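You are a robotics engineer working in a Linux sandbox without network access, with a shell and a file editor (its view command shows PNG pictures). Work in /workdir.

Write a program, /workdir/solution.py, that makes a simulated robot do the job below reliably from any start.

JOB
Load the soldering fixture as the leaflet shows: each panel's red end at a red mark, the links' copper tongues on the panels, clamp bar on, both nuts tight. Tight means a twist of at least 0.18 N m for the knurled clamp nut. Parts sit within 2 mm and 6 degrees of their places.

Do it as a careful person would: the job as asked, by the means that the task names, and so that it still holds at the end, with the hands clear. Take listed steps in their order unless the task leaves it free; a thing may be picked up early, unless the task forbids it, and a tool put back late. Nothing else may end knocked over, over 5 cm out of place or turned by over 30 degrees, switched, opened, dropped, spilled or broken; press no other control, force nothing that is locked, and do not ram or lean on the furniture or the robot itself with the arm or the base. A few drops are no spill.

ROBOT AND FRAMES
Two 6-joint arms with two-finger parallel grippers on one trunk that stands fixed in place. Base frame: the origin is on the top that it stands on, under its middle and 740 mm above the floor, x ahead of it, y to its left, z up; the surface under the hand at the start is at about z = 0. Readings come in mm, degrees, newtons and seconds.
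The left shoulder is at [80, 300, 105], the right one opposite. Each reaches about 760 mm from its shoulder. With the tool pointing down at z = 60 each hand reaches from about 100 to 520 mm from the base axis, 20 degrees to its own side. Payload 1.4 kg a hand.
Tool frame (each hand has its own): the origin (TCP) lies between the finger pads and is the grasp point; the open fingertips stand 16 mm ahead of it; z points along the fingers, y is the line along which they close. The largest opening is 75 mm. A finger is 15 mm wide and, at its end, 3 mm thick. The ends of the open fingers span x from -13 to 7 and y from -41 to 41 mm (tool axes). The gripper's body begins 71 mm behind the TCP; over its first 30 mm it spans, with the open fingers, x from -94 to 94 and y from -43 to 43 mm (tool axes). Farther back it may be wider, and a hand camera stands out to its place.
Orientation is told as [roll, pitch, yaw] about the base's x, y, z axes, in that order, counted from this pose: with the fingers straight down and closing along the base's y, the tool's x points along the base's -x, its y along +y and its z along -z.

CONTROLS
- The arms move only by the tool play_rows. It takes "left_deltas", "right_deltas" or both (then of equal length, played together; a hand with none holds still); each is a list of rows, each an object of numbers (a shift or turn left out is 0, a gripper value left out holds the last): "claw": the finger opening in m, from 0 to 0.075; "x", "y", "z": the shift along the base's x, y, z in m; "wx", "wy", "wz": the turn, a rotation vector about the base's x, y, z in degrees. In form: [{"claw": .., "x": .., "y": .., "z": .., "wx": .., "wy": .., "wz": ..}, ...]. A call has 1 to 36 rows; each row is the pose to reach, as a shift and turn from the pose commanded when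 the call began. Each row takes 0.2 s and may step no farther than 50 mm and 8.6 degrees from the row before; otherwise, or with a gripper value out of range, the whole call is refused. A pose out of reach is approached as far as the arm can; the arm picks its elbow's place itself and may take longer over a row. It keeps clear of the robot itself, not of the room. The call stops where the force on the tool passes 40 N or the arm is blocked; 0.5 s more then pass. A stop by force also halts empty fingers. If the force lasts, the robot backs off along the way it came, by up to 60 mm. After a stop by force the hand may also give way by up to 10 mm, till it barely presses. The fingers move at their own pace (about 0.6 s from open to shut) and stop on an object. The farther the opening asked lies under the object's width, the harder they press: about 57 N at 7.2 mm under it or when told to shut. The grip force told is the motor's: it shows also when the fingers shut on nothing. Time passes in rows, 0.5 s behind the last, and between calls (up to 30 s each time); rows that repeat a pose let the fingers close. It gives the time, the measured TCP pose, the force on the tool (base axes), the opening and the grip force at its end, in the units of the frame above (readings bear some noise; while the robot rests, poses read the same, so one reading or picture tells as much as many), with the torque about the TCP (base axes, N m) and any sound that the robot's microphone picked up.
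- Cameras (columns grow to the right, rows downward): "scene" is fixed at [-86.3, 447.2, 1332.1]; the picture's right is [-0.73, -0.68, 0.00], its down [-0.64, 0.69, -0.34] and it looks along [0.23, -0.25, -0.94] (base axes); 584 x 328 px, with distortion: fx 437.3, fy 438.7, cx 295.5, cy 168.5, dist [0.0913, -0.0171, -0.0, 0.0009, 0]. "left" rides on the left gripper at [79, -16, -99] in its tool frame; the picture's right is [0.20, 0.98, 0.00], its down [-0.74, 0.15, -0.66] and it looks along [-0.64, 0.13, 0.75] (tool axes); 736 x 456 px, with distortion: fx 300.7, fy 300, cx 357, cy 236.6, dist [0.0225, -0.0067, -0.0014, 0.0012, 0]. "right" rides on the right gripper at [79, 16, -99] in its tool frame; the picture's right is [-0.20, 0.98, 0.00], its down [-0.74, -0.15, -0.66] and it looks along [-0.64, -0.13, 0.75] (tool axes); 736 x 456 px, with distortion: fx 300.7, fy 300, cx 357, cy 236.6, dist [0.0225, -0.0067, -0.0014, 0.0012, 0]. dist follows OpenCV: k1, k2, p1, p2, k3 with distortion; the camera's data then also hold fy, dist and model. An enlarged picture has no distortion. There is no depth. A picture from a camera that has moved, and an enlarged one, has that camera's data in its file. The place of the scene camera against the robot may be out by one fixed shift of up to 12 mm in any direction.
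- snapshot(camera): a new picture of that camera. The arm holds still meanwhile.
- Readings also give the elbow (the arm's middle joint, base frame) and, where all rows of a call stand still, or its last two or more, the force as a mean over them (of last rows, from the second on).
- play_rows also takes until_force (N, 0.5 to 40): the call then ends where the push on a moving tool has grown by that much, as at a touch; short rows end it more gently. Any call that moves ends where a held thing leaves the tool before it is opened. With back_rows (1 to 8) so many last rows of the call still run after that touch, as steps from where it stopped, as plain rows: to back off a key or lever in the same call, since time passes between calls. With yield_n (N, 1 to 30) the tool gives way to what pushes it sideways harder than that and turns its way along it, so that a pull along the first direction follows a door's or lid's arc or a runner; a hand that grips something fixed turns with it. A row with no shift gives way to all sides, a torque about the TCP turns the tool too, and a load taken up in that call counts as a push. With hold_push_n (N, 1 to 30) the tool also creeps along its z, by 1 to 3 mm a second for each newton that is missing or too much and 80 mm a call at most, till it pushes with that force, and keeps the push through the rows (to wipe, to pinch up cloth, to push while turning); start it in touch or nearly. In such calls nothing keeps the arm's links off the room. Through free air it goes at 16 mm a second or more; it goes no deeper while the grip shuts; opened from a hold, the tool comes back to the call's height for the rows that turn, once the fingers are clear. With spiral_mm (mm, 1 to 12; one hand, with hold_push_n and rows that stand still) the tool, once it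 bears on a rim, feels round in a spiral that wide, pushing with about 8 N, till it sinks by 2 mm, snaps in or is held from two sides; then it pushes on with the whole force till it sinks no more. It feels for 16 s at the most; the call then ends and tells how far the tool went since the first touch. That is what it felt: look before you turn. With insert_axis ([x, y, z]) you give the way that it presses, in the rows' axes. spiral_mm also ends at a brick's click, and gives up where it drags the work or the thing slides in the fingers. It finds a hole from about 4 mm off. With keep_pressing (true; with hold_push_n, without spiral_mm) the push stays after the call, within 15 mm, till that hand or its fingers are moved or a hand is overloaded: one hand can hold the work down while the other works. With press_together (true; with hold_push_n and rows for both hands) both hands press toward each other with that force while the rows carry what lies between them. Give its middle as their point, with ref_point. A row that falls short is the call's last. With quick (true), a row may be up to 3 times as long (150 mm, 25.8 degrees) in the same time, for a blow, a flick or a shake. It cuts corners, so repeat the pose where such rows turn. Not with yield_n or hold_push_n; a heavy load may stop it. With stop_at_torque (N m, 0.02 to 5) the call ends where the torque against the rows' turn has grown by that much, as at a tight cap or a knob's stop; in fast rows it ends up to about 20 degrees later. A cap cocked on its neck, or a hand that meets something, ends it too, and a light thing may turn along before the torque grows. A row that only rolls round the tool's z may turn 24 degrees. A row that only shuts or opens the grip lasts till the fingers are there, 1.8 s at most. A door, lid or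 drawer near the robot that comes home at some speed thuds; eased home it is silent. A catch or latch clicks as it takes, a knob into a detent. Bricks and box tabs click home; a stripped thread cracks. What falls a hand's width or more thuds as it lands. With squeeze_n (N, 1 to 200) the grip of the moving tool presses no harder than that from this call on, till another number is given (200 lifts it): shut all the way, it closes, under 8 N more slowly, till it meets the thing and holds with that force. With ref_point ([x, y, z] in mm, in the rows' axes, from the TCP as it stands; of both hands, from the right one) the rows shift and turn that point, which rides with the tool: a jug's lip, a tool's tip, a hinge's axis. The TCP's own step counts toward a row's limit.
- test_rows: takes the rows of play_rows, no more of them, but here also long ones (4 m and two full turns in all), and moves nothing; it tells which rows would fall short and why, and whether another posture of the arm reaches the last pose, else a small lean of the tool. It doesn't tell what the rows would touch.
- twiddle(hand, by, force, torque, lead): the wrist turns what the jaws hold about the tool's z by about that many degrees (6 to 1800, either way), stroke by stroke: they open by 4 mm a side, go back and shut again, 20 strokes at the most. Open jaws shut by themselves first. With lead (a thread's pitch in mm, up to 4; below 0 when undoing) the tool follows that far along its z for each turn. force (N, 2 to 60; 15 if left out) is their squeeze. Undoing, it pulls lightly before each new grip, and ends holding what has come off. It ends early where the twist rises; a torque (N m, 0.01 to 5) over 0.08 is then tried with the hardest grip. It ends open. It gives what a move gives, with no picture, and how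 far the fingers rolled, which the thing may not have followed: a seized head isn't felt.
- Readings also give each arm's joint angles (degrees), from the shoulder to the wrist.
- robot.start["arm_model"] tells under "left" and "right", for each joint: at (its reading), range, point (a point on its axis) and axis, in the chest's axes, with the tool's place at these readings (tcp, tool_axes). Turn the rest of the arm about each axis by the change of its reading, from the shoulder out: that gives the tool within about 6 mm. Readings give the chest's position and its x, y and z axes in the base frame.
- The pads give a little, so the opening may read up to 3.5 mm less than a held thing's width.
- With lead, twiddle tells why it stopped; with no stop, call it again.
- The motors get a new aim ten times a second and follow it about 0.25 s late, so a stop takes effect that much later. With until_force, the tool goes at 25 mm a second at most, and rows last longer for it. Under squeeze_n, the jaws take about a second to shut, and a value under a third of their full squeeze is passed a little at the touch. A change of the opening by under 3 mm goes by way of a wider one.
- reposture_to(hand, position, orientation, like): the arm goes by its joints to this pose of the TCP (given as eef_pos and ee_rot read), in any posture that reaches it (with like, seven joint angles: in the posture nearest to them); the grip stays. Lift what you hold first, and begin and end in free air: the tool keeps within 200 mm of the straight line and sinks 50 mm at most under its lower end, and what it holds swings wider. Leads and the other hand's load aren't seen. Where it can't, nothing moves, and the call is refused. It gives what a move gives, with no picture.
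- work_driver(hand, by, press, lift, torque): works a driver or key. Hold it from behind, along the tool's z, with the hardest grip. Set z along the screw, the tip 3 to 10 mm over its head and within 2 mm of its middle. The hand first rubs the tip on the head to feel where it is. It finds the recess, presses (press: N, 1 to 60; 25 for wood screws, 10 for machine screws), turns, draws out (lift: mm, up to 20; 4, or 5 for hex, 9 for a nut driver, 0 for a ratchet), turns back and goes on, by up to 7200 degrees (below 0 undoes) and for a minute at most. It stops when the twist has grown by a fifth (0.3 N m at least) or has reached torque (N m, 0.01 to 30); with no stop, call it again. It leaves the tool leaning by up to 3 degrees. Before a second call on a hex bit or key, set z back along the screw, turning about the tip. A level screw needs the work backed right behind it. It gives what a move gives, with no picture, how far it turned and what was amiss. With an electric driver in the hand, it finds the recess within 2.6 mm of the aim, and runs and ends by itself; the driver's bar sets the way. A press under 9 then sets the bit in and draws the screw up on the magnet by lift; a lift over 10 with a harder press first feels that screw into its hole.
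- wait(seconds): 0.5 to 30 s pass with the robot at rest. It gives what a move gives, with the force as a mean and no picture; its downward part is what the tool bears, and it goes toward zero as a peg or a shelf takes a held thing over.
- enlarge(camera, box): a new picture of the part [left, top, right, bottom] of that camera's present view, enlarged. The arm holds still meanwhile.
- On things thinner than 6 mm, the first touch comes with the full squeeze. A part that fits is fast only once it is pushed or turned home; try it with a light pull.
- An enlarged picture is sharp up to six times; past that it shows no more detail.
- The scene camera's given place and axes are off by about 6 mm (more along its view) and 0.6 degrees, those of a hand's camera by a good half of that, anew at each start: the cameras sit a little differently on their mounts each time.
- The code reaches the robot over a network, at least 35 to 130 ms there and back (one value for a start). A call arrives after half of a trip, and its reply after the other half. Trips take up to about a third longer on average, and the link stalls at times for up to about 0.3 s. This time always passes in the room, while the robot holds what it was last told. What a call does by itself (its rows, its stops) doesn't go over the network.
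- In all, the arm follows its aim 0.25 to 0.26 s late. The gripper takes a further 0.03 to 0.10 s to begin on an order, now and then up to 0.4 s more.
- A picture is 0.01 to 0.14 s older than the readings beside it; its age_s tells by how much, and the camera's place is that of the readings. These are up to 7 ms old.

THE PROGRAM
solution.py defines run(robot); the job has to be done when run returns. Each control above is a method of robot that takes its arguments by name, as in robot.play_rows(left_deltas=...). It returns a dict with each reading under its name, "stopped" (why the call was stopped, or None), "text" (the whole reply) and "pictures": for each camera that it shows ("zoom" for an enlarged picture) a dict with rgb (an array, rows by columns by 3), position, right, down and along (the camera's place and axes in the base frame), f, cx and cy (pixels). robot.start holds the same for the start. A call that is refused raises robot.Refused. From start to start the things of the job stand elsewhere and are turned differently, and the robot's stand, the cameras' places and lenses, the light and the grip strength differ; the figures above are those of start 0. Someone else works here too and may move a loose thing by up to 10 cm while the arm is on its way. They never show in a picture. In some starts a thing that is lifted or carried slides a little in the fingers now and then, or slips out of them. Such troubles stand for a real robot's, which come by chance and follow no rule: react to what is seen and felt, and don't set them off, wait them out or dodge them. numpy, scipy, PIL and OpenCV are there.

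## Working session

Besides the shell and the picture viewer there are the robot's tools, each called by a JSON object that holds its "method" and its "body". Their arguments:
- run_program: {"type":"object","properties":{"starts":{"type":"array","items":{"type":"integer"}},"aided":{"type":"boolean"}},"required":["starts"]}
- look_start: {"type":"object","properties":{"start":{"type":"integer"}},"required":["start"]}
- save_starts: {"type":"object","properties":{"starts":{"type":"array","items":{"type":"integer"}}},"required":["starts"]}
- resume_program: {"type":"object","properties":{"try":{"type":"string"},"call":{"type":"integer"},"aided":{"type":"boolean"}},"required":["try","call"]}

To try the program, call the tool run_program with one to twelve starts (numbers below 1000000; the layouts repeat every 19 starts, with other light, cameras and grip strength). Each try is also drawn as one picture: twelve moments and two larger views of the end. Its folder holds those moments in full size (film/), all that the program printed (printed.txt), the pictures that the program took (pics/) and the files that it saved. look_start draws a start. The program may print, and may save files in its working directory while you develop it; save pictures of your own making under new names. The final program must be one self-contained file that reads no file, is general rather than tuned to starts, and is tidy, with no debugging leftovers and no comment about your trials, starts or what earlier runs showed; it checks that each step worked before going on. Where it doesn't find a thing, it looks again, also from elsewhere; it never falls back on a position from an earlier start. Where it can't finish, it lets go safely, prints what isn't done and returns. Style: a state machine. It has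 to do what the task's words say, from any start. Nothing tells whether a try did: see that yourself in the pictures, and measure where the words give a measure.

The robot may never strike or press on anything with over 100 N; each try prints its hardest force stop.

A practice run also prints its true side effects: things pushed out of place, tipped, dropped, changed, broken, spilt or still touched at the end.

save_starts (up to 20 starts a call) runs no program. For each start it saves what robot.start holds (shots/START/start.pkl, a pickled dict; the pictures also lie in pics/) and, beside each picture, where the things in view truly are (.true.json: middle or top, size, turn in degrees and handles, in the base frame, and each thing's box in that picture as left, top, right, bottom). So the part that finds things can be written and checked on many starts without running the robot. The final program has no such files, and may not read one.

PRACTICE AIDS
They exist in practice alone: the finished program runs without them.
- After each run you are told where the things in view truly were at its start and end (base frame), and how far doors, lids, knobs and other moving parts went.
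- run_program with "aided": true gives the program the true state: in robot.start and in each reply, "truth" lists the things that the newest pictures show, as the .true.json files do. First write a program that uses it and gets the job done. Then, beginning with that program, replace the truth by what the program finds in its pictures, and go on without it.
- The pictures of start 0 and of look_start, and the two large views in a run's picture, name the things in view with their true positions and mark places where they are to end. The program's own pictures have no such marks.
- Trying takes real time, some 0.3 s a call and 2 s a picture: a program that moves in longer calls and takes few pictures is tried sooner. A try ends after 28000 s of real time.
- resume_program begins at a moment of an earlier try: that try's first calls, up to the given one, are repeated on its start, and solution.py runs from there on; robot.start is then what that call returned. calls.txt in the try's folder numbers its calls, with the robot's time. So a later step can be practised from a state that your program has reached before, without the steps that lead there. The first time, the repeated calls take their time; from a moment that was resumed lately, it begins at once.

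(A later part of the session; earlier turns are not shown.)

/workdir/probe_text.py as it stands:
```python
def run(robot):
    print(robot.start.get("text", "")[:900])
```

View /workdir/v143.png

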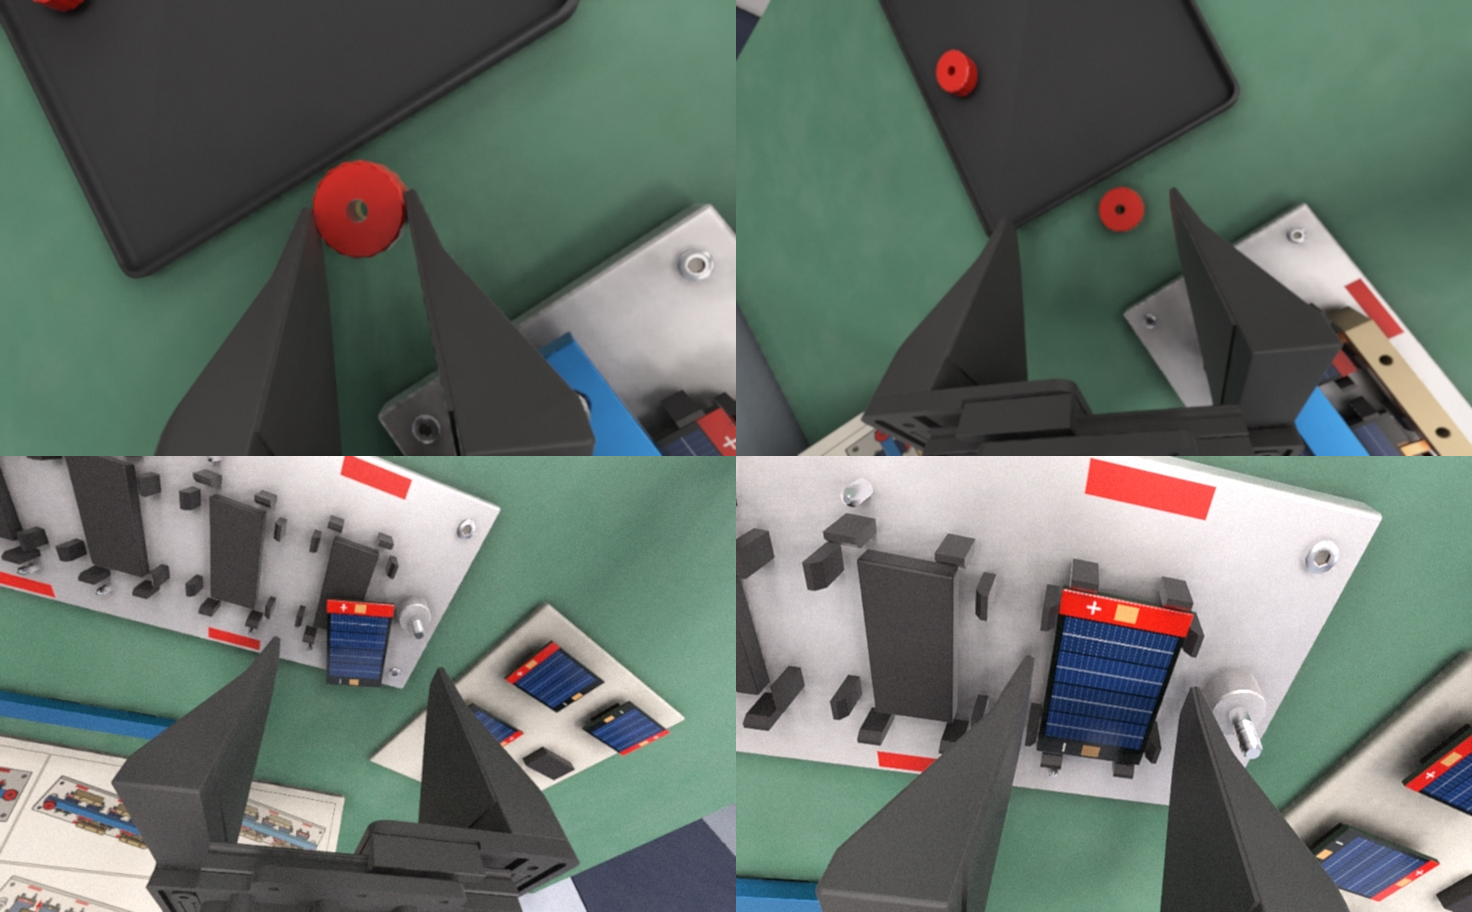

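```bash
cd /workdir && cp probe_text.py solution.py
```

```text
(no output)
```

{"method": "resume_program", "body": {"try": "074_start143", "call": 588}}

```text
start 143: the program ran to its end; ended at 528 s after 0 calls; force stops 1, the hardest at 40 N; side effects: none; picture: runs/077_start143/film.png
truly, at the start (base frame, mm): red-tipped solar panel middle [115.0, 156.0, 17.0], turned -97.0 degrees; red-tipped solar panel middle [103.0, 65.0, 17.0], turned 83.0 degrees; red-tipped solar panel middle [178.0, 148.0, 17.0], turned 83.0 degrees; red-tipped solar panel middle [166.0, 57.0, 17.0], turned -97.0 degrees; red-tipped solar panel middle [236.0, 94.0, 17.0], turned -97.0 degrees; tab link middle [136.0, -537.0, 11.0], turned 168.0 degrees; tab link middle [202.0, -603.0, 15.0], turned -99.0 degrees; tab link middle [273.0, -508.0, 15.0], turned -99.0 degrees; tab link middle [256.0, -612.0, 15.0], turned -99.0 degrees; clamp bar middle [435.0, -185.0, 6.0], turned 95.0 degrees; knurled clamp nut middle [323.0, -572.0, 12.0], turned 178.0 degrees; knurled clamp nut middle [280.0, -688.0, 9.0], turned -121.0 degrees; leaflet middle [586.0, -199.0, 133.0], turned -87.0 degrees; black parts tray middle [267.0, -560.0, 5.0], turned -99.0 degrees; panel rest middle [172.0, 102.0, 8.0], turned -97.0 degrees
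truly, at the end (base frame, mm): red-tipped solar panel middle [262.0, -132.0, 22.0], turned 180.0 degrees; red-tipped solar panel middle [262.0, -306.0, 22.0], turned 0.0 degrees; red-tipped solar panel middle [262.0, -190.0, 22.0], turned 0.0 degrees; red-tipped solar panel middle [262.0, -248.0, 22.0], turned -179.0 degrees; red-tipped solar panel middle [262.0, -74.0, 22.0], turned 0.0 degrees; tab link middle [296.0, -103.0, 23.0], turned -90.0 degrees; tab link middle [228.0, -277.0, 23.0], turned 90.0 degrees; tab link middle [227.0, -161.0, 23.0], turned 90.0 degrees; tab link middle [296.0, -219.0, 23.0], turned -90.0 degrees; clamp bar middle [262.0, -190.0, 29.0], turned 90.0 degrees; knurled clamp nut middle [323.0, -573.0, 12.0], turned 178.0 degrees; knurled clamp nut middle [276.0, -423.0, 10.0], turned 164.0 degrees; black parts tray middle [267.0, -561.0, 5.0], turned -99.0 degrees; leaflet middle [586.0, -199.0, 133.0], turned -87.0 degrees; panel rest middle [172.0, 102.0, 8.0], turned -97.0 degrees
time_s: 528.4
left_eef_pos: [248.7, 489.0, 133.9]
left_ee_rot: [-0.4, 1.1, -45.3]
left_force: [0.2, -0.5, -0.8]
left_mean force: [-0.53, -0.95, -0.23]
left_wrist_torque: [-0.05, -0.02, 0.02]
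left_grip_width: 74.9
left_finger_force: 0.1
left_joint angles: [-35.1, 0.0, 0.0, 102.8, 77.7, 91.0, -80.3]
left_elbow: [77.1, 312.0, 369.0]
right_eef_pos: [294.1, -414.0, 41.7]
right_ee_rot: [-10.6, 39.0, 57.2]
right_force: [0.5, 0.4, -0.9]
right_mean force: [2.56, -0.86, 18.7]
right_wrist_torque: [0.03, 0.05, -0.13]
right_grip_width: 37.4
right_finger_force: 0.1
right_joint angles: [3.7, 17.0, 0.0, 121.9, 57.0, 127.4, -51.9]
right_elbow: [156.9, -294.1, 357.0]
right joints allow a turn about the tool's z of: [180.0, -60.0]
chest position: [0.1, 0.0, 105.0]
chest axes: [[1.0, 0.0, 0.0], [0.0, 1.0, 0.0], [0.0, 0.0, 1.0]]
stops so far: 1, the hardest at 40 N
stopped in row 1 (right hand): the force on
```

```bash
cd /workdir && cp final_074.py solution.py && cmp solution.py runs/075_start170/solution.py && echo restored
```

```text
restored
```

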